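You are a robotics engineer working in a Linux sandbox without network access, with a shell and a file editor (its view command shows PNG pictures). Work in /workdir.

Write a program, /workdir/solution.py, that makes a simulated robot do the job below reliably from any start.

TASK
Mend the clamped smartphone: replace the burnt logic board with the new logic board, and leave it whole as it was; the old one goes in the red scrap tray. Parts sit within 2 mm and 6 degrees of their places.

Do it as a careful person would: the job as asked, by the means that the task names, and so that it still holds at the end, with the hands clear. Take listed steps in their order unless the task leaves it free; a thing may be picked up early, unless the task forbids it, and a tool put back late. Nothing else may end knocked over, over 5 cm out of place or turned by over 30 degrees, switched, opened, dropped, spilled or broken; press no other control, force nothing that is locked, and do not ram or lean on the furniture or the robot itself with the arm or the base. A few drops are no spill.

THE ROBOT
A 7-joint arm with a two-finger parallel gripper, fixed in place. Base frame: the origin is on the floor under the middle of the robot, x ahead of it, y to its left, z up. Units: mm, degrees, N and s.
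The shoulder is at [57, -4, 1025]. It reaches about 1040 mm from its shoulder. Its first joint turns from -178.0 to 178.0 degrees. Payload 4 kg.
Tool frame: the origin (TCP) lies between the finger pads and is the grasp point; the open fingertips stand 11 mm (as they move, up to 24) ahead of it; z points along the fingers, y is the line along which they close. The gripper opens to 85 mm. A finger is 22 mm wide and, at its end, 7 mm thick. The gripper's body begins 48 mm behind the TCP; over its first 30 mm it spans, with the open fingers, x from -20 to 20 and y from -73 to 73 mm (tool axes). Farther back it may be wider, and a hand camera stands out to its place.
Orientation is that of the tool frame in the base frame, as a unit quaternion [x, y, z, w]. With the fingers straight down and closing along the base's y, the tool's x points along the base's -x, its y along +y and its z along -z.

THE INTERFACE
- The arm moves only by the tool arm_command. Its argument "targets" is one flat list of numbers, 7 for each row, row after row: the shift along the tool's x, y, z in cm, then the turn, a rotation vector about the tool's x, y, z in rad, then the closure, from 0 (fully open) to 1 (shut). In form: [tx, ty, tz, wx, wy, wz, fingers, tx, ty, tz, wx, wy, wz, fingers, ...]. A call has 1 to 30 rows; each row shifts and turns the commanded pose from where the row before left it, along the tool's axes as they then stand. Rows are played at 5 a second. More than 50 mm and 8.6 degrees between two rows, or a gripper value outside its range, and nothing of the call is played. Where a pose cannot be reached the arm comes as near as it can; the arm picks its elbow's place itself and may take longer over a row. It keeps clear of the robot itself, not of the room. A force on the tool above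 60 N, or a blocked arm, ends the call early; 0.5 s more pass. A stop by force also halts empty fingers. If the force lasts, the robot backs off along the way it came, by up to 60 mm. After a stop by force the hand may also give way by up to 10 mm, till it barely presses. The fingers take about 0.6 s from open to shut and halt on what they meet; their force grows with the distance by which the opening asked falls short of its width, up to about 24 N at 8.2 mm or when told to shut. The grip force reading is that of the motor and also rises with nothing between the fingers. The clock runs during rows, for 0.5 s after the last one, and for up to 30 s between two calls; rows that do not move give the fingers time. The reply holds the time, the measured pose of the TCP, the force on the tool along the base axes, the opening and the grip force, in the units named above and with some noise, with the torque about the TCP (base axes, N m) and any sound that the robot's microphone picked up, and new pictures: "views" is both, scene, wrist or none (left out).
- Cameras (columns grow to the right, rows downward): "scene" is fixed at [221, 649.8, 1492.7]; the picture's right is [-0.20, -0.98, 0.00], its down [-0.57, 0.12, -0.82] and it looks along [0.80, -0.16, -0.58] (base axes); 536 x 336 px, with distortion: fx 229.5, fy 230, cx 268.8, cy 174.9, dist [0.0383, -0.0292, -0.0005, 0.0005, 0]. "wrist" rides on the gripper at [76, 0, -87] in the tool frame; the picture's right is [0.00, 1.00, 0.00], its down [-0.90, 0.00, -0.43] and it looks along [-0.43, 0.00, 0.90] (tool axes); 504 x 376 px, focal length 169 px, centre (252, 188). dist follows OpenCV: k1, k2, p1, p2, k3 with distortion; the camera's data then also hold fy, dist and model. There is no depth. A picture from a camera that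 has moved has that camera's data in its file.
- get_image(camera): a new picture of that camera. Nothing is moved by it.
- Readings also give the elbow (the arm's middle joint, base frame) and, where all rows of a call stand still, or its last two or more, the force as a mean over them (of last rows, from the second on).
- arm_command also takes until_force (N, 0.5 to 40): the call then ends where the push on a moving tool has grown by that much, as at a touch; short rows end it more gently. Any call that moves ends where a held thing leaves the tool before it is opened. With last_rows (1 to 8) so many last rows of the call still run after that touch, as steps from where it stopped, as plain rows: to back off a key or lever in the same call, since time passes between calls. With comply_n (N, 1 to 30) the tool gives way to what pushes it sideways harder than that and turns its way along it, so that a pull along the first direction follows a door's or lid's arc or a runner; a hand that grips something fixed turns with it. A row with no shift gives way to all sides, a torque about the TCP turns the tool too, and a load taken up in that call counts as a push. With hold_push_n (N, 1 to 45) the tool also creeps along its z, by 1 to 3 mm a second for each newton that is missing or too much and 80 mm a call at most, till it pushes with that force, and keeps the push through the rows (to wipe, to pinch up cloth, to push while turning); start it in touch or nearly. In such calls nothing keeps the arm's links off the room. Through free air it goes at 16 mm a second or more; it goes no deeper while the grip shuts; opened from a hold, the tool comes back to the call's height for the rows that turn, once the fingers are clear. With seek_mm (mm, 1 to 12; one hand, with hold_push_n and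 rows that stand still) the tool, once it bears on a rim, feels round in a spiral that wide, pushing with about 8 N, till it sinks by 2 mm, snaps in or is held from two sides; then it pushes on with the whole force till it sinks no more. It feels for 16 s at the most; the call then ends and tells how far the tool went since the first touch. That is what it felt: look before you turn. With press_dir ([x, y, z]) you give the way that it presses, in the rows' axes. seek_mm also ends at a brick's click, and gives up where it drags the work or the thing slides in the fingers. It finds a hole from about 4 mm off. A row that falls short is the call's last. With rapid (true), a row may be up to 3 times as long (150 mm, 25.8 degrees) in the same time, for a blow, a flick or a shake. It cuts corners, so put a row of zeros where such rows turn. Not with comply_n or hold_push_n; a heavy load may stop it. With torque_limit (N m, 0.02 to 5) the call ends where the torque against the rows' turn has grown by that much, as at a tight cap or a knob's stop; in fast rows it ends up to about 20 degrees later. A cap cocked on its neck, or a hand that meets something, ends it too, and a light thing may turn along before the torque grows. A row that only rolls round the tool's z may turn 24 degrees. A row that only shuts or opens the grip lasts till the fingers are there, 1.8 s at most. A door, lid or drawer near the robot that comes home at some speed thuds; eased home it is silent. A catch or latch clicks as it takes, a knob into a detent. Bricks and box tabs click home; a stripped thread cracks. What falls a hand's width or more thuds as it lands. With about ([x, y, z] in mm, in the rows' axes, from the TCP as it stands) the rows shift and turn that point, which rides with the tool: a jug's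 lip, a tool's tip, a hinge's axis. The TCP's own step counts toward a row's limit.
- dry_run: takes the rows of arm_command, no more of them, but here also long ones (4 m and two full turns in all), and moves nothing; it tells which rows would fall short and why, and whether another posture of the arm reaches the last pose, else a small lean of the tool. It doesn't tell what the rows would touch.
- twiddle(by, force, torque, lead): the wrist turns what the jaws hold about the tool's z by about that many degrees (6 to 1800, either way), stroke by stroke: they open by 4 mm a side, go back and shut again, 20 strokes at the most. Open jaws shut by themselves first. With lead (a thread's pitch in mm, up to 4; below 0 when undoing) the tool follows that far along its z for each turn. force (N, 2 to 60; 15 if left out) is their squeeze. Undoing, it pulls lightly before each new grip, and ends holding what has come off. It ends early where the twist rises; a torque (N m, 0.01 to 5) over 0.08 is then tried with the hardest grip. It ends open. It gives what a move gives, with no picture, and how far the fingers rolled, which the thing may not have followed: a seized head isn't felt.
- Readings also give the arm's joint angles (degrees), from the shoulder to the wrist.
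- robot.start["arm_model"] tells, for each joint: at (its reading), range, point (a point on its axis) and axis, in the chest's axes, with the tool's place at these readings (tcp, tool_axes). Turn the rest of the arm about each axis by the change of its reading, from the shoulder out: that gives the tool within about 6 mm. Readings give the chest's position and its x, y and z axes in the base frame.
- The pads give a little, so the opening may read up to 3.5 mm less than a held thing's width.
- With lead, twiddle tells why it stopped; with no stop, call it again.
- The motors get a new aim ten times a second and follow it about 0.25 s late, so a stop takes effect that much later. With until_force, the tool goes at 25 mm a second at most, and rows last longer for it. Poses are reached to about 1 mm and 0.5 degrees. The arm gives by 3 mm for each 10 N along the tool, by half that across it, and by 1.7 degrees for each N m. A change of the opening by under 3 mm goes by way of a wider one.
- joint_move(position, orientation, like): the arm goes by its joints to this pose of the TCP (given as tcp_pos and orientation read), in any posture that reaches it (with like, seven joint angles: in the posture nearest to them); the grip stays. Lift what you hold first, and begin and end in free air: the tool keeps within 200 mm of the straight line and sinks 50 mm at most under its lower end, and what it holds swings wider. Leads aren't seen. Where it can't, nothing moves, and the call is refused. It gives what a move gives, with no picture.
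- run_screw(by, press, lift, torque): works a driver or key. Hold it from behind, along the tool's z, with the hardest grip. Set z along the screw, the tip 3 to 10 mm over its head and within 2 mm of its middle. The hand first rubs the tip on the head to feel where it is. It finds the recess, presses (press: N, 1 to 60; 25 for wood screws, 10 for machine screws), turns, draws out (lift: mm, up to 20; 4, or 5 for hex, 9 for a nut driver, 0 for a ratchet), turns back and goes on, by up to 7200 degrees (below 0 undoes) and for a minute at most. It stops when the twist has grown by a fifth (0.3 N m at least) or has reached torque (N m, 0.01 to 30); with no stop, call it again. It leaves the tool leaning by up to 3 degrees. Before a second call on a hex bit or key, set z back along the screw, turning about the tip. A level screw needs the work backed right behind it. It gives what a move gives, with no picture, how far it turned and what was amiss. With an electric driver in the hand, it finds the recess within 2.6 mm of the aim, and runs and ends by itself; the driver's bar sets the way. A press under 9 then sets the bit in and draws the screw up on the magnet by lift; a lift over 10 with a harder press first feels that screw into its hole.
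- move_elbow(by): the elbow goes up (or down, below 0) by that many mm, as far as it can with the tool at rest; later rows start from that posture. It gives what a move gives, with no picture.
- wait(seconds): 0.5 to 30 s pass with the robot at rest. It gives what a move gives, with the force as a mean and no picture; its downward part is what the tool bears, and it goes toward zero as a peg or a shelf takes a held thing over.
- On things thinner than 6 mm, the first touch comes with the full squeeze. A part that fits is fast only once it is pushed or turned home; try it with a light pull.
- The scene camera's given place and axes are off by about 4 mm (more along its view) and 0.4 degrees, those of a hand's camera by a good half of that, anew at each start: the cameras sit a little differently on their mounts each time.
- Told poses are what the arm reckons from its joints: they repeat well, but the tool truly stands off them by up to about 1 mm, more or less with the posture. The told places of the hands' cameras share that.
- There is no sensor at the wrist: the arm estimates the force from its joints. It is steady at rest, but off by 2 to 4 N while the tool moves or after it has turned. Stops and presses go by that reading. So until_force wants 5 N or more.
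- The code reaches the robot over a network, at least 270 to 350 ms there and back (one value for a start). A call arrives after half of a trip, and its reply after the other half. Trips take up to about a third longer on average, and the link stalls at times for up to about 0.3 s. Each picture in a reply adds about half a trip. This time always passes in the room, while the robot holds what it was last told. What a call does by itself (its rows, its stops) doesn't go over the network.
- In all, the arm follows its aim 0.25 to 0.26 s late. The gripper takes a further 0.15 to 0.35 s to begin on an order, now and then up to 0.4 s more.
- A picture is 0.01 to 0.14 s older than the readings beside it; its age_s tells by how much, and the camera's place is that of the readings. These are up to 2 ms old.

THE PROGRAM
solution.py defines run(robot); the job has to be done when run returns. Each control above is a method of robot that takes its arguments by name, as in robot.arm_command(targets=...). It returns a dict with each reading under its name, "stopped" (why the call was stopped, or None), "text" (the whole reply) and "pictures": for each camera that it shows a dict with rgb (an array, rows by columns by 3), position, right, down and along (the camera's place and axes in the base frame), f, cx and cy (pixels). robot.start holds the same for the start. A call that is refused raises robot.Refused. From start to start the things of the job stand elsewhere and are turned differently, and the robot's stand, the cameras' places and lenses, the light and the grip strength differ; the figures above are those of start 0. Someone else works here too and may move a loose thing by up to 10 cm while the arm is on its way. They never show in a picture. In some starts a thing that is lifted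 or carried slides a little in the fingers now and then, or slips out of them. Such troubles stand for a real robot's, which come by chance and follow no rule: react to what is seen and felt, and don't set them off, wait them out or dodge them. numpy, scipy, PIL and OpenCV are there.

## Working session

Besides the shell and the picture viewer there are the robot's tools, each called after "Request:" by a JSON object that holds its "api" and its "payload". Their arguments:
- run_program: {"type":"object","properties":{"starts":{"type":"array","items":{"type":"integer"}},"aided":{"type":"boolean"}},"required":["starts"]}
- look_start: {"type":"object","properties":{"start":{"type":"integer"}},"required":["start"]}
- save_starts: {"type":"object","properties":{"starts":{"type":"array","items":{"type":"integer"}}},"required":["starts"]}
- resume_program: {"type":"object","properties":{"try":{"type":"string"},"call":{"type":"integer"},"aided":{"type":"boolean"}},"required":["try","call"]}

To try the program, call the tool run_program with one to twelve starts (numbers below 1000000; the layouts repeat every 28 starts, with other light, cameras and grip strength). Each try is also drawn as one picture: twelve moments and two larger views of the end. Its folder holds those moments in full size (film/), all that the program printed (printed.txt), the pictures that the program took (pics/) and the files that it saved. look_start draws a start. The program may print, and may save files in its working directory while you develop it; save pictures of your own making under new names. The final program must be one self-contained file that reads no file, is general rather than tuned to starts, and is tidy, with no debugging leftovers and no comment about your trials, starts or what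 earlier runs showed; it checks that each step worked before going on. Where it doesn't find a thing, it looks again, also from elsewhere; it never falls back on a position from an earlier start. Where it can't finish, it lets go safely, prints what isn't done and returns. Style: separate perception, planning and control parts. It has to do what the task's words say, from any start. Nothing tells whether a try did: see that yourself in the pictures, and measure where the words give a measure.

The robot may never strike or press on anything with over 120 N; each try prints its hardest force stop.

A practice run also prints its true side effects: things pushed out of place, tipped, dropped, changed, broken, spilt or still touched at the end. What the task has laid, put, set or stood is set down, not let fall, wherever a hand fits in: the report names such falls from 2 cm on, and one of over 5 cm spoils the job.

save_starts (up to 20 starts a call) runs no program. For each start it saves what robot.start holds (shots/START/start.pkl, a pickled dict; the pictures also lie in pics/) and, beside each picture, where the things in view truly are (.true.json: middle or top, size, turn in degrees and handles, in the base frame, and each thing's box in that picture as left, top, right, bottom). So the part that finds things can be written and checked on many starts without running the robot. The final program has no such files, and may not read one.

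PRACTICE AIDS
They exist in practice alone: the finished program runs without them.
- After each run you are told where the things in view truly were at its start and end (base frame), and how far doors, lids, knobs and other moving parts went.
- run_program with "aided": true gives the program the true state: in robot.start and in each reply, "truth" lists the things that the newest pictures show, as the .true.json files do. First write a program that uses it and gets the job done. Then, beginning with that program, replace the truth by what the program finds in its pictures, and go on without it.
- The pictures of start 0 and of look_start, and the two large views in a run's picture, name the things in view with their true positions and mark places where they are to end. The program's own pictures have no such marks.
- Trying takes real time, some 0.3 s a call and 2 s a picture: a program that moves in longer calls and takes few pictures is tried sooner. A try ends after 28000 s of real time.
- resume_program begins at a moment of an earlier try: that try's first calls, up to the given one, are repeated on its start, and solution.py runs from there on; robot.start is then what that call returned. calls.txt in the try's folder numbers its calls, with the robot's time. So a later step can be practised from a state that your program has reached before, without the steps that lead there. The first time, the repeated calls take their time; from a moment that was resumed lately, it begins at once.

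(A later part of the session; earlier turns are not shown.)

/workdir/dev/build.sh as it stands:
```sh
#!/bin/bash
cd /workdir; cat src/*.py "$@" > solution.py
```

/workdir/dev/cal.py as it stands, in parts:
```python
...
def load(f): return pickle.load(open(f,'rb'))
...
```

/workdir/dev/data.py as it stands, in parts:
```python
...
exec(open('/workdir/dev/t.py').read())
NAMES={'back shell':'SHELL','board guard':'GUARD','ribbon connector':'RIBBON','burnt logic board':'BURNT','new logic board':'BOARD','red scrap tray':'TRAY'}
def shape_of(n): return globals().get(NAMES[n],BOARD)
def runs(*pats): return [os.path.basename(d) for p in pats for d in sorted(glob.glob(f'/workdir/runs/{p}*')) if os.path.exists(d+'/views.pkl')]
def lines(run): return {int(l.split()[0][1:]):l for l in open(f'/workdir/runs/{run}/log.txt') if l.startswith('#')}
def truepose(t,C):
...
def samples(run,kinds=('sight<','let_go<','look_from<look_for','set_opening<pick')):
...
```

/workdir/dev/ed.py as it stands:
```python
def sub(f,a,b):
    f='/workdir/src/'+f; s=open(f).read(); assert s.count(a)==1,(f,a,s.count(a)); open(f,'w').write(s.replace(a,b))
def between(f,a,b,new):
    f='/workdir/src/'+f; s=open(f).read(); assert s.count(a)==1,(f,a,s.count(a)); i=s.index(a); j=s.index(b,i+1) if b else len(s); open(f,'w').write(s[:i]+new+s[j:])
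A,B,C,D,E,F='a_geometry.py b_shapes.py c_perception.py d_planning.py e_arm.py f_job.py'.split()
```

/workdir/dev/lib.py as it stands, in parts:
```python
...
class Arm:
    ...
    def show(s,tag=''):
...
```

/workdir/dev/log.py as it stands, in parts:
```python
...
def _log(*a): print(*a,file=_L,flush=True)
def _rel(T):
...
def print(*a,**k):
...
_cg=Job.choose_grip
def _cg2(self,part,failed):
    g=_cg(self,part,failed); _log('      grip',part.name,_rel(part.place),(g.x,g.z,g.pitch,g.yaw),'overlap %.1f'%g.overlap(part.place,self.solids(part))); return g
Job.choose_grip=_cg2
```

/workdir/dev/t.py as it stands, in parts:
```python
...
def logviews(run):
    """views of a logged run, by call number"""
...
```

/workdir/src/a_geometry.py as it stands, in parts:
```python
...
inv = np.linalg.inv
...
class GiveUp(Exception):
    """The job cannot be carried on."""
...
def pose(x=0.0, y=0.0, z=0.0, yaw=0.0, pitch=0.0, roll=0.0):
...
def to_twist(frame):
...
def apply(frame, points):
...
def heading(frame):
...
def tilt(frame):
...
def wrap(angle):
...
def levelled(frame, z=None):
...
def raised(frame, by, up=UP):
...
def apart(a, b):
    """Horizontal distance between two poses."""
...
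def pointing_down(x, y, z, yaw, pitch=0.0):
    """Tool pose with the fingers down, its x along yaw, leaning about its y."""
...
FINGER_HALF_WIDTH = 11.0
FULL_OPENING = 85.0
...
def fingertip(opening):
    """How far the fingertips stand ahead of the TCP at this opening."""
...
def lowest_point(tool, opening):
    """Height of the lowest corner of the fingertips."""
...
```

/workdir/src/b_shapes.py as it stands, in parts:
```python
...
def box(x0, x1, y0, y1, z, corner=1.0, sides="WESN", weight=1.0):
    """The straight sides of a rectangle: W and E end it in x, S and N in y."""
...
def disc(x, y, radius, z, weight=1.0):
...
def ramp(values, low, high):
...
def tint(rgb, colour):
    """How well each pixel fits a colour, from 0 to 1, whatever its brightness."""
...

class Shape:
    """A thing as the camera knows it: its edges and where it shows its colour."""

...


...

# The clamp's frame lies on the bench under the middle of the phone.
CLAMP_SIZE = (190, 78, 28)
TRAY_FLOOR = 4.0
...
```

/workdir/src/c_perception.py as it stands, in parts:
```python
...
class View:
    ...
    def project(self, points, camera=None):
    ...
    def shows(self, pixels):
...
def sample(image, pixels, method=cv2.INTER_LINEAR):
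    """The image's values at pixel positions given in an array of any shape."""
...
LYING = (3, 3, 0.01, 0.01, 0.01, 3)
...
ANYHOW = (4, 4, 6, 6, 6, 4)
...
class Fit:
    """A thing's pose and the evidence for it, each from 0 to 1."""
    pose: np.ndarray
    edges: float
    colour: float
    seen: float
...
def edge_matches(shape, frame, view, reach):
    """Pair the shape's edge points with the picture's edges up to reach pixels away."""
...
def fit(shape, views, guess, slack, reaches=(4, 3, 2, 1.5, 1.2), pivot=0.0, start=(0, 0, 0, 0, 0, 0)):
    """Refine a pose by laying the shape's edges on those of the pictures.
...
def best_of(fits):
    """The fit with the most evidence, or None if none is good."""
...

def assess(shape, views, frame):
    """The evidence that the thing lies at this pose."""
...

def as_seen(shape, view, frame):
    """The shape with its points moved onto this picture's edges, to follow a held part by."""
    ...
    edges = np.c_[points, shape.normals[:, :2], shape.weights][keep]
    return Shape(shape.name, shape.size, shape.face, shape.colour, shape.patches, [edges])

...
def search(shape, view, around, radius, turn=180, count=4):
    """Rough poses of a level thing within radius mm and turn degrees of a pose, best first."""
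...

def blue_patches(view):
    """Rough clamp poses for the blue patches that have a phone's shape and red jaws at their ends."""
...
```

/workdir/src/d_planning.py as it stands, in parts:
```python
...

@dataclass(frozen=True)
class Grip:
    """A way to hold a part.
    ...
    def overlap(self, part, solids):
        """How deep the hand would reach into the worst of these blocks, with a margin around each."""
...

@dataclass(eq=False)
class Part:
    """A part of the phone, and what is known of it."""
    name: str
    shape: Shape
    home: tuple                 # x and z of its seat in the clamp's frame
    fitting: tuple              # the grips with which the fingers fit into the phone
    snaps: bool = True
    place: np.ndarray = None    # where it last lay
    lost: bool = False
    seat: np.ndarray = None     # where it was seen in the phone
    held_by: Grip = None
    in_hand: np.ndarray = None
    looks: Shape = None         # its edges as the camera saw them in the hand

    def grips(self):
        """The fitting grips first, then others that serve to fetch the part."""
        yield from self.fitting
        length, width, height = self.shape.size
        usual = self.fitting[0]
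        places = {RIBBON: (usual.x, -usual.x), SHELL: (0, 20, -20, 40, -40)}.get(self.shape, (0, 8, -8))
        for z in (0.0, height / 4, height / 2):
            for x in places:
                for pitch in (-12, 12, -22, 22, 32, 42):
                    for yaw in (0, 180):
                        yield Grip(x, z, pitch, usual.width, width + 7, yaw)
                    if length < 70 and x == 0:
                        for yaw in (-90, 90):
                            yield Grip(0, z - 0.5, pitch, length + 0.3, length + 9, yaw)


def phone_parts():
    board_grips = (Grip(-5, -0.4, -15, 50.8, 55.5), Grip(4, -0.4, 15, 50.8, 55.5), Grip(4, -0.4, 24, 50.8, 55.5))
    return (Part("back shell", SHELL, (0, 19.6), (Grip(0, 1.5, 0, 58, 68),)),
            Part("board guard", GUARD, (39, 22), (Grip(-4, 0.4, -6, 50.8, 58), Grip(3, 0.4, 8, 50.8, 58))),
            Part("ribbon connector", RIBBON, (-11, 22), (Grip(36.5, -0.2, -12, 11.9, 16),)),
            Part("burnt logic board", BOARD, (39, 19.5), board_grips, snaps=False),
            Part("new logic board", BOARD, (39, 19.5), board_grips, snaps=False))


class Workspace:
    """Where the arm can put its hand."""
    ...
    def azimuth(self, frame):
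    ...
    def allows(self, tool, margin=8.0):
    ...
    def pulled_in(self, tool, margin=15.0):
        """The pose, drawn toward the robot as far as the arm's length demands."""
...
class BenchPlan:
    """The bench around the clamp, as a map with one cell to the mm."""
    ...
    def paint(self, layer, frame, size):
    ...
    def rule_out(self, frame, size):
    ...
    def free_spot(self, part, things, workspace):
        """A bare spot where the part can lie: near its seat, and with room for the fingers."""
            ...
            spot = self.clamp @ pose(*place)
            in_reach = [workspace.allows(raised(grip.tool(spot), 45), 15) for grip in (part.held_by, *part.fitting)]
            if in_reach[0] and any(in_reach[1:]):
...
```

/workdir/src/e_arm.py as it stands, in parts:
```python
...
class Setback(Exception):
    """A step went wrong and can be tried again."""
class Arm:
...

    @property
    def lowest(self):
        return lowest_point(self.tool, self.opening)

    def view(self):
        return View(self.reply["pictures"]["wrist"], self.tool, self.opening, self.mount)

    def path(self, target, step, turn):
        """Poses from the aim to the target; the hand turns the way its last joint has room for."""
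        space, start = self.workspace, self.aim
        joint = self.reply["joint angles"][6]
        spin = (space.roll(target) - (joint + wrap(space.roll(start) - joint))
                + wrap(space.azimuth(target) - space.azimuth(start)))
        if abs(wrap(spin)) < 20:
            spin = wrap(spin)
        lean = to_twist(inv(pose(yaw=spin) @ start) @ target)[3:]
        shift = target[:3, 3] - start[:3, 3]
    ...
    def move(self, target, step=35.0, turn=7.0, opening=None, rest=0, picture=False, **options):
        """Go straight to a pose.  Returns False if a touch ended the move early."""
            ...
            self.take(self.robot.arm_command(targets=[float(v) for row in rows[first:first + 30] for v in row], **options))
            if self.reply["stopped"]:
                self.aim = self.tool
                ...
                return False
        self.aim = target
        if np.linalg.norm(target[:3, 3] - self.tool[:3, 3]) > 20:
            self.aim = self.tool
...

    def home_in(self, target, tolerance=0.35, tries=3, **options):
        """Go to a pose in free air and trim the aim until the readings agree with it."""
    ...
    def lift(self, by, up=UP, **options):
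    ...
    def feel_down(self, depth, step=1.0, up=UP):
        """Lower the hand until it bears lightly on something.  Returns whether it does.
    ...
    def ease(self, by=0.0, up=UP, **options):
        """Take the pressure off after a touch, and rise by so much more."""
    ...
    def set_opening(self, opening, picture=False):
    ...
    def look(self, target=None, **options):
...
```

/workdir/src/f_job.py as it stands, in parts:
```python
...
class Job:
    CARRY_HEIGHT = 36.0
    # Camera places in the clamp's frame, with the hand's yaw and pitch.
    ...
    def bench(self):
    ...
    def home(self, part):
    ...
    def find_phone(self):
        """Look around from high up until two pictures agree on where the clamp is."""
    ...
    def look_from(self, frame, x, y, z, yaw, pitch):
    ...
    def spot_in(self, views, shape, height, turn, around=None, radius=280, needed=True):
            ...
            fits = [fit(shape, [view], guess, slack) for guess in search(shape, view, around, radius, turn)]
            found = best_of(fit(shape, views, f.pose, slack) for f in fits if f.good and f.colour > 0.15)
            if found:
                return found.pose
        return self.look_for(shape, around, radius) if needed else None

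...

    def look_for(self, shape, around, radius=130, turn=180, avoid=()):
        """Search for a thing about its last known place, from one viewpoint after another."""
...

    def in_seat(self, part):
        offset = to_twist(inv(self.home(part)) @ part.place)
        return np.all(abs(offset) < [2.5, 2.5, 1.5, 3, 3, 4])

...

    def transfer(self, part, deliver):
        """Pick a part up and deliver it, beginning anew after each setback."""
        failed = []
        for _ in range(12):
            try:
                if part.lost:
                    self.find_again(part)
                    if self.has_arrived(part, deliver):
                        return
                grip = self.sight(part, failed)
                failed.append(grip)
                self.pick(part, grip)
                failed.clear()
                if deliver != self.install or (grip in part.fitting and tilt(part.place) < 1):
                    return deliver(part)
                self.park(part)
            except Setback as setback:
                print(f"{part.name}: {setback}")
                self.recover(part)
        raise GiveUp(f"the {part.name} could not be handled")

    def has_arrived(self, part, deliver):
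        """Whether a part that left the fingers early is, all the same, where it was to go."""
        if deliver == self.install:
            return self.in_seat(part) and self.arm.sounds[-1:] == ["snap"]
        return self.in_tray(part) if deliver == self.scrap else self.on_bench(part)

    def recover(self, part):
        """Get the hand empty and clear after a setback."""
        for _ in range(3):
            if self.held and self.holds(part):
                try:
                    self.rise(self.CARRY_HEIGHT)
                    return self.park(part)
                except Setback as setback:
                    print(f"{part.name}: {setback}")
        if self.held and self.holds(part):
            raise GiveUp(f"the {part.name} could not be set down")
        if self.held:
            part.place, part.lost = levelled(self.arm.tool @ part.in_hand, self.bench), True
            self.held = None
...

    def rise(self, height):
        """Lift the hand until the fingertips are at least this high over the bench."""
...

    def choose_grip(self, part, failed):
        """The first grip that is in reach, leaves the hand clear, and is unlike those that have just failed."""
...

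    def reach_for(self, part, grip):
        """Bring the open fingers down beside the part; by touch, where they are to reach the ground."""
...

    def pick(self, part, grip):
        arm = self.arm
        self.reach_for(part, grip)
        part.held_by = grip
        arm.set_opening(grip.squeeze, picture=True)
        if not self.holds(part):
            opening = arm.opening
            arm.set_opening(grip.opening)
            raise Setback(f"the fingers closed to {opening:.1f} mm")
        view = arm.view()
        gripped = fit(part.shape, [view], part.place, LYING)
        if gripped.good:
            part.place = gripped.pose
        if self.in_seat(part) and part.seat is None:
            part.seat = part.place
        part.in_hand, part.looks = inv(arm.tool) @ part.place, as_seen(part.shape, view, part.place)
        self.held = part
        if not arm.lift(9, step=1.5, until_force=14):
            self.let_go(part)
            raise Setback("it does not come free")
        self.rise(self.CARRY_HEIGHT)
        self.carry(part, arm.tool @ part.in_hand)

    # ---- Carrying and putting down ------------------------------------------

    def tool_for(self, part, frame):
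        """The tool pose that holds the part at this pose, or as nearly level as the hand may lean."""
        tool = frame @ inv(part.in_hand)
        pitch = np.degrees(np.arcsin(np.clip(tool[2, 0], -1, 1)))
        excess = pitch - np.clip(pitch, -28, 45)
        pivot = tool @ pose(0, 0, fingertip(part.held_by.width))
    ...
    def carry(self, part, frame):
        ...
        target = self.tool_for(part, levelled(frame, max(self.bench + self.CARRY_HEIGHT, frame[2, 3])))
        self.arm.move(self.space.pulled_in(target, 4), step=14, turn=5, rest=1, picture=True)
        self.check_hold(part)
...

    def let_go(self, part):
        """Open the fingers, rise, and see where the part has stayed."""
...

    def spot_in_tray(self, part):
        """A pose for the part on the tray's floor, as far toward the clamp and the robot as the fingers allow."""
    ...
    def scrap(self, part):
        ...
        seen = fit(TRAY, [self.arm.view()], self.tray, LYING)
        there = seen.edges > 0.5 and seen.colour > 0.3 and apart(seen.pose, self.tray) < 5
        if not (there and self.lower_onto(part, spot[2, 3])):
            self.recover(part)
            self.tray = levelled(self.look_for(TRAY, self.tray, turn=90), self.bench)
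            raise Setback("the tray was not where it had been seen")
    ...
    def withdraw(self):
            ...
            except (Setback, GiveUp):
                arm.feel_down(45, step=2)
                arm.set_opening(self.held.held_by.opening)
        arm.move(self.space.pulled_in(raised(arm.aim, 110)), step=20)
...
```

```bash
cd /workdir && cp -r src /tmp/src_026 && cat > /tmp/e.py <<'E'
exec(open('/workdir/dev/ed.py').read())
between(B,"class Shape:","# The clamp's frame lies",'''PALETTE = {"blue": (110, 140, 200), "red": (190, 75, 70), "wood": (200, 170, 120), "green": (65, 112, 82),
           "orange": (215, 135, 50), "slate": (98, 101, 114), "gold": (220, 178, 95), "metal": (200, 200, 198),
           "grey": (85, 83, 86), "black": (45, 46, 48), "char": (66, 54, 48)}


class Shape:
    """A thing as the camera knows it: its edges, and patches of its colours, the main colour first."""

    def __init__(self, name, size, face, paint, edges):
        self.name, self.size, self.face, self.paint = name, size, face, paint
        self.radius = np.hypot(size[0], size[1]) / 2
        table = np.concatenate(edges)
        self.points, self.weights = table[:, :3], table[:, 5]
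        self.normals = np.c_[table[:, 3:5], np.zeros(len(table))]
        spots = [[(x, y, face) for x0, x1, y0, y1 in patches
                  for x in np.arange(x0, x1 + 0.1, 2) for y in np.arange(y0, y1 + 0.1, 2)] for patches in paint.values()]
        self.colour, self.coloured = next(iter(paint)), np.array(spots[0])
        self.spots = np.concatenate(spots)
        self.spot_colours = np.concatenate([[PALETTE[colour]] * len(s) for colour, s in zip(paint, spots)])
        self.spot_weights = np.concatenate([np.full(len(s), len(s) ** -0.7) for s in spots])


SHELL = Shape("back shell", (122, 58, 8.3), 8.3, {"blue": [(-56, 44, -24, 24)]},
              box(-60.8, 60.8, -28.8, 28.8, 8.3, corner=8) + disc(51.3, 13.7, 3.8, 8.5, weight=2) + disc(51.3, 3.9, 1.7, 8.3))

GUARD = Shape("board guard", (36, 51, 4), 4,
              {"slate": [(-15, 5, 2, 22), (-16, -13, -22, 0), (10, 16, -22, 6)],
               "gold": [(-8, 4, -16, -4)], "black": [(11, 13, 12.5, 14.5)]},
              box(-18.2, 18.3, -25.5, 25.5, 3.8, corner=3, weight=0.4)
              + box(-10.1, 6.6, -18.6, -2.1, 4, weight=2) + disc(12.2, 13.4, 4, 3.8, weight=1.5))

RIBBON_EDGES = (box(-33, 33, -5.1, 5.1, 2.6, sides="SN", weight=0.5) + box(-33, 33, -5, 5, 2.8, sides="WE", weight=2)
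                + box(-41.1, -33, -6.1, 6.1, 3, sides="WSN") + box(33, 41.1, -6.1, 6.1, 3.2, sides="ESN"))
RIBBON, RIBBON_BACK = (
    Shape("ribbon connector", (82, 12, 3), 2.6,
          {"orange": [(-31, 31, -3, 3)], "grey": [(-38, -36, -3, 3)], plug: [(36, 38, -3, 3)]}, RIBBON_EDGES)
    for plug in ("metal", "black"))

BOARD_EDGES = (box(-18.3, 14, -25.4, 25.4, 2.4, sides="WSN") + box(-18, 18.2, -20.4, 20.4, 2.4, sides="E")
               + box(-15.4, -4.1, 13, 22, 4, weight=2))
BOARD = Shape("logic board", (36, 51, 5), 3,
              {"green": [(-16, -10, -23, -8), (13, 16, -17, -7), (13, 16, 3, 6), (-16, -10, 8, 10)],
               "metal": [(-5, 8, -19, -5), (-13, -6, 15, 20)], "gold": [(-15, -13, -3, 3)],
               "black": [(-4, 0, 3, 8), (10, 14, 11, 16)]},
              BOARD_EDGES + box(-7.1, 10, -21, -3, 4) + box(-17, -10.6, -5.1, 5.1, 2.7))
BURNT_BOARD = Shape("burnt logic board", (36, 51, 5), 3,
                    {"green": [(-16, -10, -23, -21), (13, 16, -17, -7), (13, 16, 3, 6), (-16, -10, 8, 10)],
                     "metal": [(-13, -6, 15, 20)], "gold": [(-15, -13, -1, 3)], "char": [(-5, 8, -19, -5)],
                     "black": [(-4, 0, 3, 8), (10, 14, 11, 16)]},
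                    BOARD_EDGES + box(-17, -10.6, -5.1, 5.1, 2.7, sides="N"))

TRAY = Shape("scrap tray", (90, 110, 18), 18, {"red": [(-40, 40, -50, 50)]}, box(-45, 45, -55, 55, 18, corner=8))

BLOCK = Shape("board block", (80, 90, 16), 7.3, {"wood": [(-38, -30, -42, 42), (30, 38, -42, 42)]},
              box(-40, 40, -45, 45, 7.3, corner=3))

''')
between(C,"def assess(shape, views, frame):","def as_seen",'''def colour_evidence(shape, view, frame):
    """How well the picture's colours fit the shape's, whatever the light; None if too few show."""
    pixels = view.project(apply(frame, shape.spots))
    shown = view.shows(pixels)
    seen, wanted, weights = sample(view.rgb, pixels)[shown], shape.spot_colours[shown], shape.spot_weights[shown]
    if weights.sum() < 0.3 * shape.spot_weights.sum():
        return None
    if not np.ptp(wanted, axis=0).any():
        return tint(seen, shape.colour).mean()
    a, b = (np.log(colours + 20.0) for colours in (seen, wanted))
    a, b = ((c - np.average(c, axis=0, weights=weights)) * np.sqrt(weights / weights.sum())[:, None] for c in (a, b))
    return np.sum(a * b) / np.sqrt((np.sum(a * a) + 0.01) * np.sum(b * b))


def assess(shape, views, frame):
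    """The evidence that the thing lies at this pose."""
    found = total = 0.0
    seen = np.zeros(len(shape.points), bool)
    for view in views:
        m = edge_matches(shape, frame, view, 1.5)
        found += np.sum(shape.weights * m.visible * m.strength * (abs(m.offset) < 0.9))
        total += np.sum(shape.weights * m.visible)
        seen |= m.visible
    colours = [c for c in (colour_evidence(shape, view, frame) for view in views) if c is not None]
    return Fit(shape, frame, found / max(total, 1.0), np.mean(colours) if colours else 0.0,
               np.average(seen, weights=shape.weights))


''')
sub(C,'''    """A thing's pose and the evidence for it, each from 0 to 1."""
''','''    """A thing's pose and the evidence for it, each from 0 to 1."""
    shape: Shape
''')
sub(C,"Shape(shape.name, shape.size, shape.face, shape.colour, shape.patches, [edges])","Shape(shape.name, shape.size, shape.face, shape.paint, [edges])")
E
python3 /tmp/e.py; sed -i "s/'burnt logic board':'BURNT'/'burnt logic board':'BURNT_BOARD'/" dev/data.py
cat > dev/evalfit.py <<'E'
exec(open('/workdir/dev/data.py').read())
import collections
S=collections.defaultdict(list); Fa=collections.defaultdict(list); rng=np.random.default_rng(0)
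for r in runs('022','024','025_start3','025_start6','025_start7','026'):
    for run,n,kind,name,v,p,rel in samples(r):
        s=shape_of(name); f=fit(s,[v],p,(1.5,1.5,0.5,.01,.01,1.5))
        if f.seen>0.6: S[name].append((round(f.edges,2),round(float(f.colour),2),run[4:],n))
    if len(sys.argv)>1:
        V,C=logviews(r); L=lines(r)
        for n in [n for n in V if 'look_from' in L[n]][::5]:
            v=V[n]
            for name in list(NAMES)[1:5]:
                s=shape_of(name); tr=[truepose(t,C) for t in v.truth if t['name']==name and 'centre' in t]
                for g in search(s,v,levelled(C@pose(0,-20),C[2,3]+rng.choice([0,12,24])),170,180,4):
                    f=fit(s,[v],g,ANYHOW)
                    if f.seen>0.4 and all(apart(f.pose,t)>22 or abs(wrap(heading(f.pose)-heading(t)))>30 for t in tr): Fa[name].append((round(f.edges,2),round(float(f.colour),2),r[4:],n,apply(inv(C),f.pose[:3,3]).round().astype(int).tolist()))
for name in S:
    a=np.array([x[:2] for x in S[name]]); print(name,len(a),'edges',np.percentile(a[:,0],[0,2,10,50]),'colour',np.percentile(a[:,1],[0,2,10,50]))
    print('   worst true',sorted(S[name],key=lambda x:x[0]+x[1])[:4]); print('   best false',len(Fa[name]),sorted(Fa[name],key=lambda x:-x[0]-x[1])[:5])
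pickle.dump((dict(S),dict(Fa)),open('/tmp/SF.pkl','wb'))
E
time python3 dev/evalfit.py 1 2>&1 | grep -v Warn | sed 's/np.float64//g; s/[()]//g'
```

```text
back shell 144 edges [0.8  0.83 0.88 0.95] colour [0.8  0.83 0.9  0.95]
   worst true [0.8, 0.94, 'start15', 25, 0.84, 0.93, 'start15', 19, 0.89, 0.88, 'start15', 36, 0.82, 0.96, 'start6', 22]
   best false 0 []
ribbon connector 154 edges [0.73 0.76 0.8  0.91] colour [0.04 0.17 0.28 0.88]
   worst true [0.81, 0.04, 'start1', 65, 0.73, 0.17, 'start22', 186, 0.81, 0.12, 'start2', 46, 0.78, 0.19, 'start3', 57]
   best false 198 [0.42, 0.69, 'start22', 10, [-146, 49, 29], 0.62, 0.48, 'start5', 4, [-34, 79, 1], 0.62, 0.48, 'start8', 4, [-44, 103, -1], 0.45, 0.64, 'start3', 9, [-120, 44, 26], 0.61, 0.48, 'start5', 4, [-44, 124, -1]]
board guard 159 edges [0.8  0.84 0.88 0.94] colour [0.21 0.87 0.9  0.96]
   worst true [0.85, 0.21, 'start11', 108, 0.84, 0.87, 'start15', 82, 0.8, 0.92, 'start15', 80, 0.82, 0.93, 'start6', 214]
   best false 196 [0.65, 0.71, 'start8', 4, [-130, 44, 25], 0.64, 0.69, 'start3', 9, [-144, 56, 25], 0.63, 0.67, 'start3', 9, [-144, 54, 27], 0.62, 0.67, 'start11', 5, [-141, -36, 29], 0.49, 0.8, 'start11', 10, [-154, -32, 20]]
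burnt logic board 78 edges [0.63 0.68 0.73 0.87] colour [0.82 0.84 0.85 0.9 ]
   worst true [0.63, 0.87, 'start16', 89, 0.73, 0.87, 'start3', 121, 0.67, 0.94, 'start15', 80, 0.76, 0.86, 'start6', 86]
   best false 196 [0.94, 0.55, 'start3', 9, [-143, 61, 16], 0.95, 0.52, 'start8', 9, [-138, 50, 17], 0.88, 0.55, 'start3', 9, [-143, 62, 16], 0.9, 0.53, 'start16', 9, [-152, 73, 17], 0.9, 0.52, 'start9', 9, [-156, 70, 16]]
new logic board 105 edges [0.69 0.71 0.76 0.87] colour [0.63 0.77 0.83 0.93]
   worst true [0.69, 0.81, 'start6', 102, 0.9, 0.63, 'start22', 107, 0.73, 0.83, 'start12', 194, 0.72, 0.85, 'start6', 96]
   best false 163 [0.85, 0.47, 'start12', 132, [161, -17, 3], 0.76, 0.39, 'start11', 111, [38, 0, 18], 0.38, 0.75, 'start3', 9, [-139, 38, 13], 0.39, 0.74, 'start3', 9, [-139, 39, 12], 0.66, 0.44, 'start15', 82, [40, 0, 24]]
real	8m28.111s
user	8m25.311s
sys	0m2.679s
```

```bash
cd /workdir && for k in 'p tray spot_in.* n8' ' block spot_in.* n8' 'p tray scrap' ' board spot_in.* n8' 'shell _sv2\|shell survey.* n8'; do echo "== $k"; for d in runs/02[2456]_*; do grep "fit $k" $d/log.txt | awk '{print $(NF-2),$(NF-1)}' | sort -r | head -1; done | tr '\n' ';' | sed 's/0\.//g'; echo; done
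```

```text
== p tray spot_in.* n8
e89 c1.00;e85 c1.00;e90 c1.00;e64 c1.00;e87 c1.00;e95 c1.00;e88 c1.00;e88 c1.00;e95 c1.00;e89 c1.00;e92 c1.00;e96 c1.00;e88 c1.00;e88 c99;e88 c1.00;e85 c1.00;e95 c1.00;e91 c1.00;e96 c1.00;e69 c1.00;e92 c1.00;e93 c1.00;e93 c1.00;e88 c1.00;
==  block spot_in.* n8
e93 c59;e99 c74;e99 c80;e96 c50;e96 c46;e99 c31;e97 c50;e96 c46;e1.00 c87;e96 c47;e94 c50;e99 c46;e1.00 c47;e1.00 c22;e97 c94;e95 c31;e99 c40;e1.00 c72;e99 c56;e96 c82;e99 c27;e1.00 c32;e1.00 c49;e93 c52;
== p tray scrap
e71 c53;e89 c55;e81 c56;e89 c54;e92 c54;e80 c57;e80 c57;e91 c58;e81 c57;e81 c56;e94 c57;e70 c55;e84 c56;e81 c57;e60 c59;e68 c55;e73 c57;e83 c57;e67 c55;e68 c56;e94 c57;e82 c55;
==  board spot_in.* n8
e85 c79;e86 c75;e81 c67;e86 c72;e74 c60;e89 c87;e87 c74;e74 c59;e79 c64;e72 c71;e87 c74;e72 c59;e74 c71;e83 c82;e81 c64;e78 c80;e85 c82;e85 c80;e80 c65;e72 c73;e75 c54;e82 c82;e86 c71;e73 c61;
== shell _sv2\|shell survey.* n8
e97 c97;e95 c95;e97 c93;e96 c95;e95 c97;e97 c99;e97 c95;e96 c97;e95 c92;e87 c97;e96 c95;e96 c97;e87 c97;e90 c98;e93 c92;e91 c99;e94 c98;e93 c96;e95 c96;e81 c96;e91 c99;e93 c99;e97 c96;e92 c97;
```

```bash
cd /workdir && cat > /tmp/e.py <<'E'
exec(open('/workdir/dev/ed.py').read())
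# ---- perception
sub(C,"        return tint(seen, shape.colour).mean()","        return ramp(tint(seen, shape.colour).mean(), 0, 0.35)")
between(C,"    @property\n    def good(self):","@dataclass\nclass Matches",'''    @property
    def good(self):
        """Enough evidence for a thing that is expected at this place."""
        return self.seen > 0.4 and self.edges > 0.6 and self.edges + self.colour / 2 > 0.9

    @property
    def sure(self):
        """Enough evidence for a thing that could be anywhere."""
        return self.good and self.colour > 0.6 and self.edges + self.colour > 1.5

    @property
    def score(self):
        return (self.edges + 0.6 * self.colour) * min(1.0, self.seen / 0.7)


''')
# ---- planning
between(D,"@dataclass(eq=False)\nclass Part:","class Workspace:",'''@dataclass(eq=False)
class Part:
    """A part of the phone, and what is known of it."""
    name: str
    sides: tuple                # its shape from above, then from below
    home: tuple                 # x and z of its seat in the clamp's frame
    fitting: tuple              # the grips with which the fingers fit into the phone
    snaps: bool = True
    face_down: bool = False
    place: np.ndarray = None    # where it last lay
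    lost: bool = False
    seat: np.ndarray = None     # where it was seen in the phone
    held_by: Grip = None
    in_hand: np.ndarray = None
    looks: Shape = None         # its edges as the camera saw them in the hand

    @property
    def shape(self):
        return self.sides[self.face_down]

    @property
    def turning(self):
        """The grip by one end, with the hand leaning far back, from which the part can be turned over."""
        length, width = self.shape.size[:2]
        return Grip(10 - length / 2, 0, 65, self.fitting[0].width, width + 7, 180)

    @property
    def working(self):
        """The grips that bring the part nearer to being fitted."""
        return (self.turning,) if self.face_down else self.fitting

    def grips(self):
        """The fitting grips first, then others that serve to fetch the part."""
        yield from self.fitting
        length, width, height = self.shape.size
        usual = self.fitting[0]
        places = (usual.x, -usual.x) if width < 20 else (0, 8, -8) if length < 70 else (0, 20, -20, 40, -40)
        for z in (0.0, height / 4, height / 2):
            for x in places:
                for pitch in (-12, 12, -22, 22, 32, 42):
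                    for yaw in (0, 180):
                        yield Grip(x, z, pitch, usual.width, width + 7, yaw)
                    if length < 70 and x == 0:
                        yield Grip(0, z - 0.5, pitch, length + 0.3, length + 9, -90)


def phone_parts():
    board_grips = (Grip(-5, -0.4, -15, 50.8, 55.5), Grip(4, -0.4, 15, 50.8, 55.5), Grip(4, -0.4, 24, 50.8, 55.5))
    return (Part("back shell", (SHELL,), (0, 19.6), (Grip(0, 1.5, 0, 58, 68),)),
            Part("board guard", (GUARD,), (39, 22), (Grip(-4, 0.4, -6, 50.8, 58), Grip(3, 0.4, 8, 50.8, 58))),
            Part("ribbon connector", (RIBBON, RIBBON_BACK), (-11, 22), (Grip(36.5, -0.2, -12, 11.9, 16),)),
            Part("burnt logic board", (BURNT_BOARD,), (39.5, 19.5), board_grips, snaps=False),
            Part("new logic board", (BOARD,), (39.5, 19.5), board_grips, snaps=False))


''')
sub(D,"for grip in (part.held_by, *part.fitting)]","for grip in (part.held_by, *part.working)]")
# ---- arm
between(E,'''            if self.reply["stopped"]:''','''        self.aim = target
        if np.linalg''','''            stopped = self.reply["stopped"]
            if not stopped:
                continue
            self.aim = self.tool
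            if "left the tool" in stopped:
                if self.opening < self.asked_opening + 2:
                    raise Setback("it slipped out of the fingers")
                options.pop("views", None)
                return self.move(target, step, turn, rest=rest, picture=picture, **options)
            if "until_force" not in options:
                raise Setback("the arm was stopped: " + stopped)
            return False
''')
# ---- job
sub(F,"CARRY_HEIGHT = 36.0","CARRY_HEIGHT = 34.0")
sub(F,"""            found = best_of(fit(shape, views, f.pose, slack) for f in fits if f.good and f.colour > 0.15)
            if found:
                return found.pose
        return self.look_for(shape, around, radius) if needed else None""","""            found = best_of(fit(shape, views, f.pose, slack) for f in fits if f.good)
            if found and found.sure:
                return found.pose
        return self.look_for([shape], around, radius).pose if needed else None""")
between(F,"    def look_for(self","    def in_seat(self",'''    def look_for(self, shapes, around, radius=130):
        """Search for a thing, which shows one of these shapes, from one viewpoint after another."""
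        self.rise(70)
        self.arm.asked_opening = FULL_OPENING
        frame = pose(*around[:2, 3], self.bench, self.space.azimuth(around) - 90)
        views, fits, best = [], [], None
        for place in self.LOOKOUTS:
            views.append(self.look_from(frame, *place))
            checked = [self.settled(f.shape, views[-3:], f.pose) for f in fits]
            best = best_of([f for f in checked if f.sure] + ([best] if best else []))
            if best and best.edges + best.colour > 1.6:
                break
            fits += [f for shape in shapes for z in (0, 12, 24)
                     for f in sightings(shape, views[-1], levelled(around, self.bench + z), radius)]
            fits = sorted((f for f in fits if f.edges > 0.4), key=lambda f: -f.score)[:6]
        if best is None:
            raise GiveUp(f"the {shapes[0].name} was not found")
        return best

    def settled(self, shape, views, guess):
        """Fit a thing in several pictures; level, and on a known surface, where that does as well."""
        free = fit(shape, views, guess, ANYHOW, reaches=(8, 6, 4, 3, 2, 1.5))
        levels = self.bench + np.array([0, TRAY_FLOOR, BLOCK.face, BLOCK.size[2]]
                                       + [part.home[1] for part in self.parts if shape is part.sides[0]])
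        near = [z for z in levels if abs(z - max(free.pose[2, 3], self.bench)) < 2.5 and tilt(free.pose) < 10]
        flat = best_of(fit(shape, views, levelled(free.pose, z), LYING) for z in near)
        return flat if flat and flat.score > free.score - 0.05 else free

    def find_again(self, part):
        """Search for a lost part.  Returns whether it lies where it was thought to."""
        found = self.look_for(part.sides, part.place)
        unmoved = found.shape is part.shape and np.all(abs(to_twist(inv(part.place) @ found.pose)) < [2.5, 2.5, 1.5, 5, 5, 5])
        part.place, part.face_down, part.lost = found.pose, found.shape is not part.sides[0], False
        return unmoved

''')
sub(F,"        return np.all(abs(offset) < [2.5, 2.5, 1.5, 3, 3, 4])","        return not part.face_down and np.all(abs(offset) < [2.5, 2.5, 1.5, 3, 3, 4])")
between(F,"    def transfer(self","    def rise(self",'''    def transfer(self, part, deliver):
        """Pick a part up and deliver it, beginning anew after each setback."""
        failed = []
        for _ in range(16):
            try:
                if part.lost:
                    self.find_again(part)
                    if self.has_arrived(part, deliver):
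                        return
                grip = self.sight(part, failed, deliver == self.install)
                failed.append(grip)
                self.pick(part, grip)
                failed.clear()
                if deliver != self.install or (grip in part.fitting and not part.face_down and tilt(part.place) < 1):
                    return deliver(part)
                if grip == part.turning:
                    self.turn_over(part)
                else:
                    self.park(part)
            except Setback as setback:
                print(f"{part.name}: {setback}")
                self.recover(part)
        raise GiveUp(f"the {part.name} could not be handled")

    def has_arrived(self, part, deliver):
        """Whether a part that left the fingers early is, all the same, where it was to go."""
        if deliver == self.install:
            return self.in_seat(part) and self.arm.sounds[-1:] == ["snap"]
        return self.in_tray(part) if deliver == self.scrap else self.on_bench(part)

    def recover(self, part):
        """Get the hand empty and clear after a setback."""
        for _ in range(3):
            if self.held and self.holds(part):
                try:
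                    self.rise(self.CARRY_HEIGHT)
                    return self.park(part)
                except Setback as setback:
                    print(f"{part.name}: {setback}")
        if self.held and self.holds(part):
            raise GiveUp(f"the {part.name} could not be set down")
        if self.held:
            part.place, part.lost = levelled(self.arm.tool @ part.in_hand, self.bench), True
            self.held = None
        self.rise(55)

''')
between(F,"    def choose_grip(self","    def reach_for(self",'''    def choose_grip(self, part, failed, to_fit):
        """The first grip that is in reach, leaves the hand clear, and is unlike those that have just failed."""
        seated, solids = self.in_seat(part), self.solids(part)
        grips = list(part.fitting if seated else part.grips())
        in_line = abs(wrap(heading(part.place) - heading(self.clamp))) < 12
        if to_fit and part.face_down and self.on_bench(part) and in_line:
            grips.insert(0, part.turning)
        grips = [grip for grip in grips if self.space.allows(raised(grip.tool(part.place), 25), 6 if seated else 12)]
        if not grips:
            raise GiveUp(f"the {part.name} is out of reach")

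        def cost(grip):
            alike = sum(0.2 * (other == grip) + 0.3 * ((other.yaw - grip.yaw) % 180 == 0) for other in failed[1:])
            return alike + (0 if seated else max(0.7, grip.overlap(part.place, solids)))

        return min(grips, key=cost)

    def sight(self, part, failed, to_fit):
        """Hover over a part and see where it lies just now.  Returns the grip to use."""
        arm, confirmed = self.arm, False
        for _ in range(4):
            grip = self.choose_grip(part, failed, to_fit)
            target = grip.tool(part.place)
            hover = self.space.pulled_in(raised(target, 20, part.place[:3, 2]), 5)
            if apart(hover, arm.aim) > 15 or abs(wrap(heading(hover) - heading(arm.aim))) > 10:
                self.rise(45)
                high = raised(hover, max(0, self.bench + 45 - lowest_point(hover, grip.width)))
                arm.swing(self.space.pulled_in(high, 5), opening=grip.opening)
            seen = fit(part.shape, [arm.look(hover, step=15, opening=grip.opening)], part.place, LYING)
            if seen.good and apart(seen.pose, part.place) < 3.5:
                part.place = seen.pose
                return grip
            if confirmed:
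                return grip
            confirmed = self.find_again(part)
        raise Setback("it does not stay where it was seen")

''')
between(F,"    def pick(self","    # ---- Carrying",'''    def pick(self, part, grip):
        arm = self.arm
        self.reach_for(part, grip)
        part.held_by = grip
        try:
            arm.set_opening(grip.squeeze, picture=True)
            if not self.holds(part):
                raise Setback(f"the fingers closed to {arm.opening:.1f} mm")
        except Setback:
            arm.set_opening(grip.opening)
            raise
        view = arm.view()
        gripped = fit(part.shape, [view], part.place, LYING)
        if gripped.good:
            part.place = gripped.pose
        if self.in_seat(part) and part.seat is None:
            part.seat = part.place
        part.in_hand, part.looks = inv(arm.tool) @ part.place, as_seen(part.shape, view, part.place)
        self.held = part
        arm.sounds.clear()
        if not arm.lift(9, step=1.5, until_force=14):
            self.let_go(part, part.place[2, 3])
            raise Setback("it does not come free")
        self.rise(self.CARRY_HEIGHT)
        self.carry(part, arm.tool @ part.in_hand)

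''')
sub(F,"excess = pitch - np.clip(pitch, -28, 45)","excess = pitch - np.clip(pitch, -28, max(45, part.held_by.pitch))")
sub(F,"self.arm.move(self.space.pulled_in(target, 4), step=14, turn=5, rest=1, picture=True)","self.arm.swing(self.space.pulled_in(target, 4), step=14, turn=5, rest=1, picture=True)")
between(F,"    def let_go(self","    def spot_in_tray",'''    def let_go(self, part, level):
        """Open the fingers, rise, and see where the part has stayed."""
        arm = self.arm
        part.place = levelled(arm.tool @ part.in_hand, level)
        self.held = None
        arm.ease()
        arm.set_opening(part.held_by.opening)
        arm.lift(8, step=3)
        seen = fit(part.shape, [arm.look(self.space.pulled_in(raised(arm.aim, 14), 4), step=8)], part.place, LYING)
        if seen.good:
            part.place = seen.pose
        else:
            self.find_again(part)

    def park(self, part):
        for _ in range(4):
            spot = self.plan.free_spot(part, self.footprints(part), self.space)
            self.carry(part, spot)
            if self.lower_onto(part, self.bench):
                return self.let_go(part, self.bench)
            self.plan.rule_out(spot, part.shape.size)
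            self.rise(self.CARRY_HEIGHT)
        raise GiveUp(f"the {part.name} could not be set down")

    def turn_over(self, part):
        """Stand the held part on its free end, past the upright, and lay it down the other way up.

        The last part of the turn takes place between the pads, as the free end bears on the bench.
        """
        arm = self.arm
        poses = laying_down(part, levelled(part.place, self.bench))
        arm.move(self.space.pulled_in(raised(arm.aim, part.shape.size[0]), 4), step=14)
        arm.swing(self.space.pulled_in(raised(poses[0], self.CARRY_HEIGHT + 10), 4), step=14, turn=5)
        arm.move(raised(poses[0], 5), step=8)
        part.lost, self.held = True, None
        for tool in poses:
            arm.move(tool, step=4, turn=3)
        arm.set_opening(part.held_by.opening)
        arm.lift(10, step=3)

''')
sub(F,"levelled(self.look_for(TRAY, self.tray, turn=90), self.bench)","levelled(self.look_for([TRAY], self.tray).pose, self.bench)")
sub(F,"""        self.let_go(part)
        if not self.in_tray(part):""","""        self.let_go(part, spot[2, 3])
        if not self.in_tray(part):""")
sub(F,"seen.edges > 0.5 and seen.colour > 0.3 and","seen.edges > 0.45 and seen.colour > 0.7 and")
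sub(F,"""                self.let_go(part)
                if not self.in_seat(part) or (part.snaps and arm.sounds[-1] == "pop"):""","""                self.let_go(part, seat[2, 3])
                if not self.in_seat(part) or arm.sounds[-1:] == ["pop"]:""")
sub(F,"""                arm.feel_down(45, step=2)
""","""                arm.feel_down(arm.lowest - self.bench + 5, step=2)
                arm.ease()
""")
sub(C,"def blue_patches(view):",'''def sightings(shape, view, around, radius):
    """Fits of a thing that may lie anywhere near a pose, turned any way and not quite level."""
    return [fit(shape, [view], guess, ANYHOW) for guess in search(shape, view, around, radius, count=3)]


def blue_patches(view):''')
sub(D,"class Workspace:",'''def laying_down(part, spot):
    """Tool poses that lay a part, held by its turning grip, from standing on its free end onto a spot."""
    grip, length = part.turning, part.shape.size[0]
    corner = pose(-FINGER_HALF_WIDTH, 0, fingertip(grip.width))
    reach = length / 2 - grip.x + 3
    poses = []
    for share in np.linspace(0, 1, 6):
        lean = np.radians(grip.pitch - 45 + share * 65)
        poses.append(spot @ pointing_down(length / 2 - reach * np.sin(lean), 0, reach * np.cos(lean) + 2 * share,
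                                          180, -45 + 50 * share ** 2) @ inv(corner))
    return poses


class Workspace:''')
sub(E,"    def home_in(self",'''    def swing(self, target, step=35.0, turn=7.0, opening=None, **options):
        """Go to a pose in free air; for a wide turn, the hand is first set upright."""
        leaning = [tilt(tool) > 30 for tool in (self.aim, target)]
        if any(leaning) and abs(wrap(heading(target) - heading(self.aim))) > 45:
            for tool in (self.aim, target):
                upright = pointing_down(*apply(tool, [0, 0, 25]), heading(tool)) @ pose(0, 0, -25)
                self.move(self.workspace.pulled_in(upright, 5), step, turn, opening)
        self.move(target, step, turn, opening, **options)

    def home_in(self''')
E
python3 /tmp/e.py; sed -i 's/def _cg2(self,part,failed):/def _cg2(self,part,failed,to_fit):/; s/g=_cg(self,part,failed);/g=_cg(self,part,failed,to_fit);/; s/_log(.      grip.,part.name,/_log("      grip",part.name,"DOWN"*part.face_down,/' dev/log.py; grep -n "def set_opening" -A3 src/e_arm.py; grep -n '^#\(9[0-9]\) ' runs/026_start9/log.txt | head -3 | cut -c1-100;  grep -n '^\*\*\*' -A2 runs/026_start9/log.txt | grep -o '^[0-9]*[-:]\(\*\*\*.*\|#[0-9]*\)' | head -20 | tr '\n' ' '
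```

```text
129:    def set_opening(self, opening, picture=False):
130-        self.move(self.aim, opening=opening, rest=3, picture=picture)
131-
132-    def look(self, target=None, **options):
152:#90 t183.0 ease<reach_for tip[41.7  0.3] low20.2 y180 p-14.7 w55.6 F[-1  0  0]  
153:#91 t185.1 set_opening<pick tip[41.6 -0.3] low19.8 y180 p-14.9 w50.8 F[-1 -1  1]   PIC off[-0.2 
155:#92 t187.3 pick<transfer tip[42.  -0.3] low28.2 y180 p-15.0 w50.8 F[ 0  0 -2]  
82:*** done: take the back shell off 84-#41 109:*** done: take the board guard off 111-#59 140:*** done: take the ribbon connector off 142-#81 172:*** done: put the burnt logic board in the scrap tray 174-#103 209:*** done: fit the new logic board 211-#127 244:*** done: fit the ribbon connector 246-#151 280:*** done: fit the board guard 282-#176 314:*** done: fit the back shell 315-#199 316-#200 
```

```bash
cd /workdir && cat >> dev/log.py <<'E'
_tr=Job.transfer
def _tr2(self,part,deliver):
    _pk.dump(dict(job={k:getattr(self,k) for k in ('clamp','tray','block')},plan=self.plan.__dict__,space=self.space.__dict__,left=len(self.steps),
        parts=[{k:getattr(p,k) for k in ('face_down','place','lost','seat')} for p in self.parts],mount=self.arm.mount.error,aim=self.arm.aim,asked=self.arm.asked_opening,n=_S['n']),open(f"state_{_S['n']-1}.pkl",'wb'))
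    return _tr(self,part,deliver)
Job.transfer=_tr2
def _resume(robot,file):
    s=_pk.load(open('/workdir/runs/'+file,'rb')); Workspace.__init__=lambda self,start:self.__dict__.update(s['space'])
    job=Job(robot); job.__dict__.update(s['job']); job.plan=BenchPlan.__new__(BenchPlan); job.plan.__dict__.update(s['plan'])
    for p,d in zip(job.parts,s['parts']): p.__dict__.update(d)
    job.steps=job.steps[-s['left']:]; job.arm.mount.error=s['mount']; job.arm.aim=s['aim']; job.arm.asked_opening=s['asked']; _S['n']=s['n']
    return job
def _truth(job,name):
    for t in job.arm.reply.get('truth') or []:
        if t['name']==name and 'centre' in t: return f"{apply(inv(job.clamp),t['centre'])} yaw{wrap(t['yaw']-heading(job.clamp)):.0f} tilt{t['tilt']}"
_fa=Job.find_again
def _fa2(self,part):
    r=_fa(self,part); _log('      found',part.name,'DOWN'*part.face_down,_rel(part.place),'truth',_truth(self,part.name)); return r
Job.find_again=_fa2
E
cat > dev/flip.py <<'E'
def _flip(job,part):
    grip=part.turning; cg=job.choose_grip; job.choose_grip=lambda *a:grip
    job.sight(part,[],True); job.choose_grip=cg
    job.pick(part,grip); job.turn_over(part); job.rise(60)
    job.arm.asked_opening=85
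    for pl in ((-75,0,115,180,0),(0,-90,200,90,25)):
        job.look_from(levelled(part.place,job.bench),*pl); print(part.name,_truth(job,part.name))
def _work(self):
    self.survey(self.find_phone())
    for _ in range(3):
        text,part,deliver=self.steps[0]; self.transfer(part,deliver); self.steps.pop(0)
    self.transfer(self.burnt,self.scrap); self.steps.pop(0)
    self.transfer(self.new,self.park)
    for part in (self.ribbon,self.guard,self.new,self.shell)[:3]: _flip(self,part)
Job.work=_work
E
dev/build.sh dev/log.py dev/flip.py
```

```text
(no output)
```

Request:
{"api": "run_program", "payload": {"starts": [7], "aided": true}}

```text
start 7: the program ran to its end; ended at 288 s after 130 calls; force stops 0; side effects: none; picture: runs/027_start7/film.png
truly, at the start (base frame, mm): new logic board middle [358.0, 601.0, 779.0], turned -51.0 degrees; back shell middle [516.0, 474.0, 784.0], turned -45.0 degrees; red scrap tray top [627.0, 342.0, 764.0], turned -45.0 degrees; small block rest middle [358.0, 601.0, 768.0], turned -51.0 degrees
truly, at the end (base frame, mm): new logic board middle [527.0, 353.0, 763.0], turned -45.0 degrees; ribbon connector middle [321.0, 538.0, 761.0], turned -45.0 degrees; board guard middle [385.0, 485.0, 762.0], turned -46.0 degrees; back shell middle [454.0, 412.0, 764.0], turned -45.0 degrees; burnt logic board middle [614.0, 345.0, 767.0], turned -46.0 degrees; red scrap tray top [627.0, 341.0, 764.0], turned -45.0 degrees; small block rest middle [358.0, 601.0, 768.0], turned -51.0 degrees; data cable middle [359.0, 844.0, 762.0]; data cable USB plug middle [555.0, 653.0, 764.0], turned -45.0 degrees; ribbed rest middle [599.0, 528.0, 768.0], turned -45.0 degrees; gasket card middle [514.0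, 815.0, 769.0], turned -132.0 degrees; soldering iron cord middle [629.0, 631.0, 765.0]; connector strip middle [514.0, 841.0, 766.0], turned -42.0 degrees; soldering station dial middle [578.0, 778.0, 780.0], turned to 0.0 degrees (shut 0.0, open 140.0)
truly, parts that move: hot plate dial turns from 0 (shut) to 140 (open) degrees: 0 at the start, 0 to 0 on the way, 0 at the end; soldering station dial turns from 0 (shut) to 140 (open) degrees: 0 at the start, 0 to 0 on the way, 0 at the end
stopped: the arm fell short of a pose
not done: fit the new logic board; fit the ribbon connector; fit the board guard; fit the back shell
```

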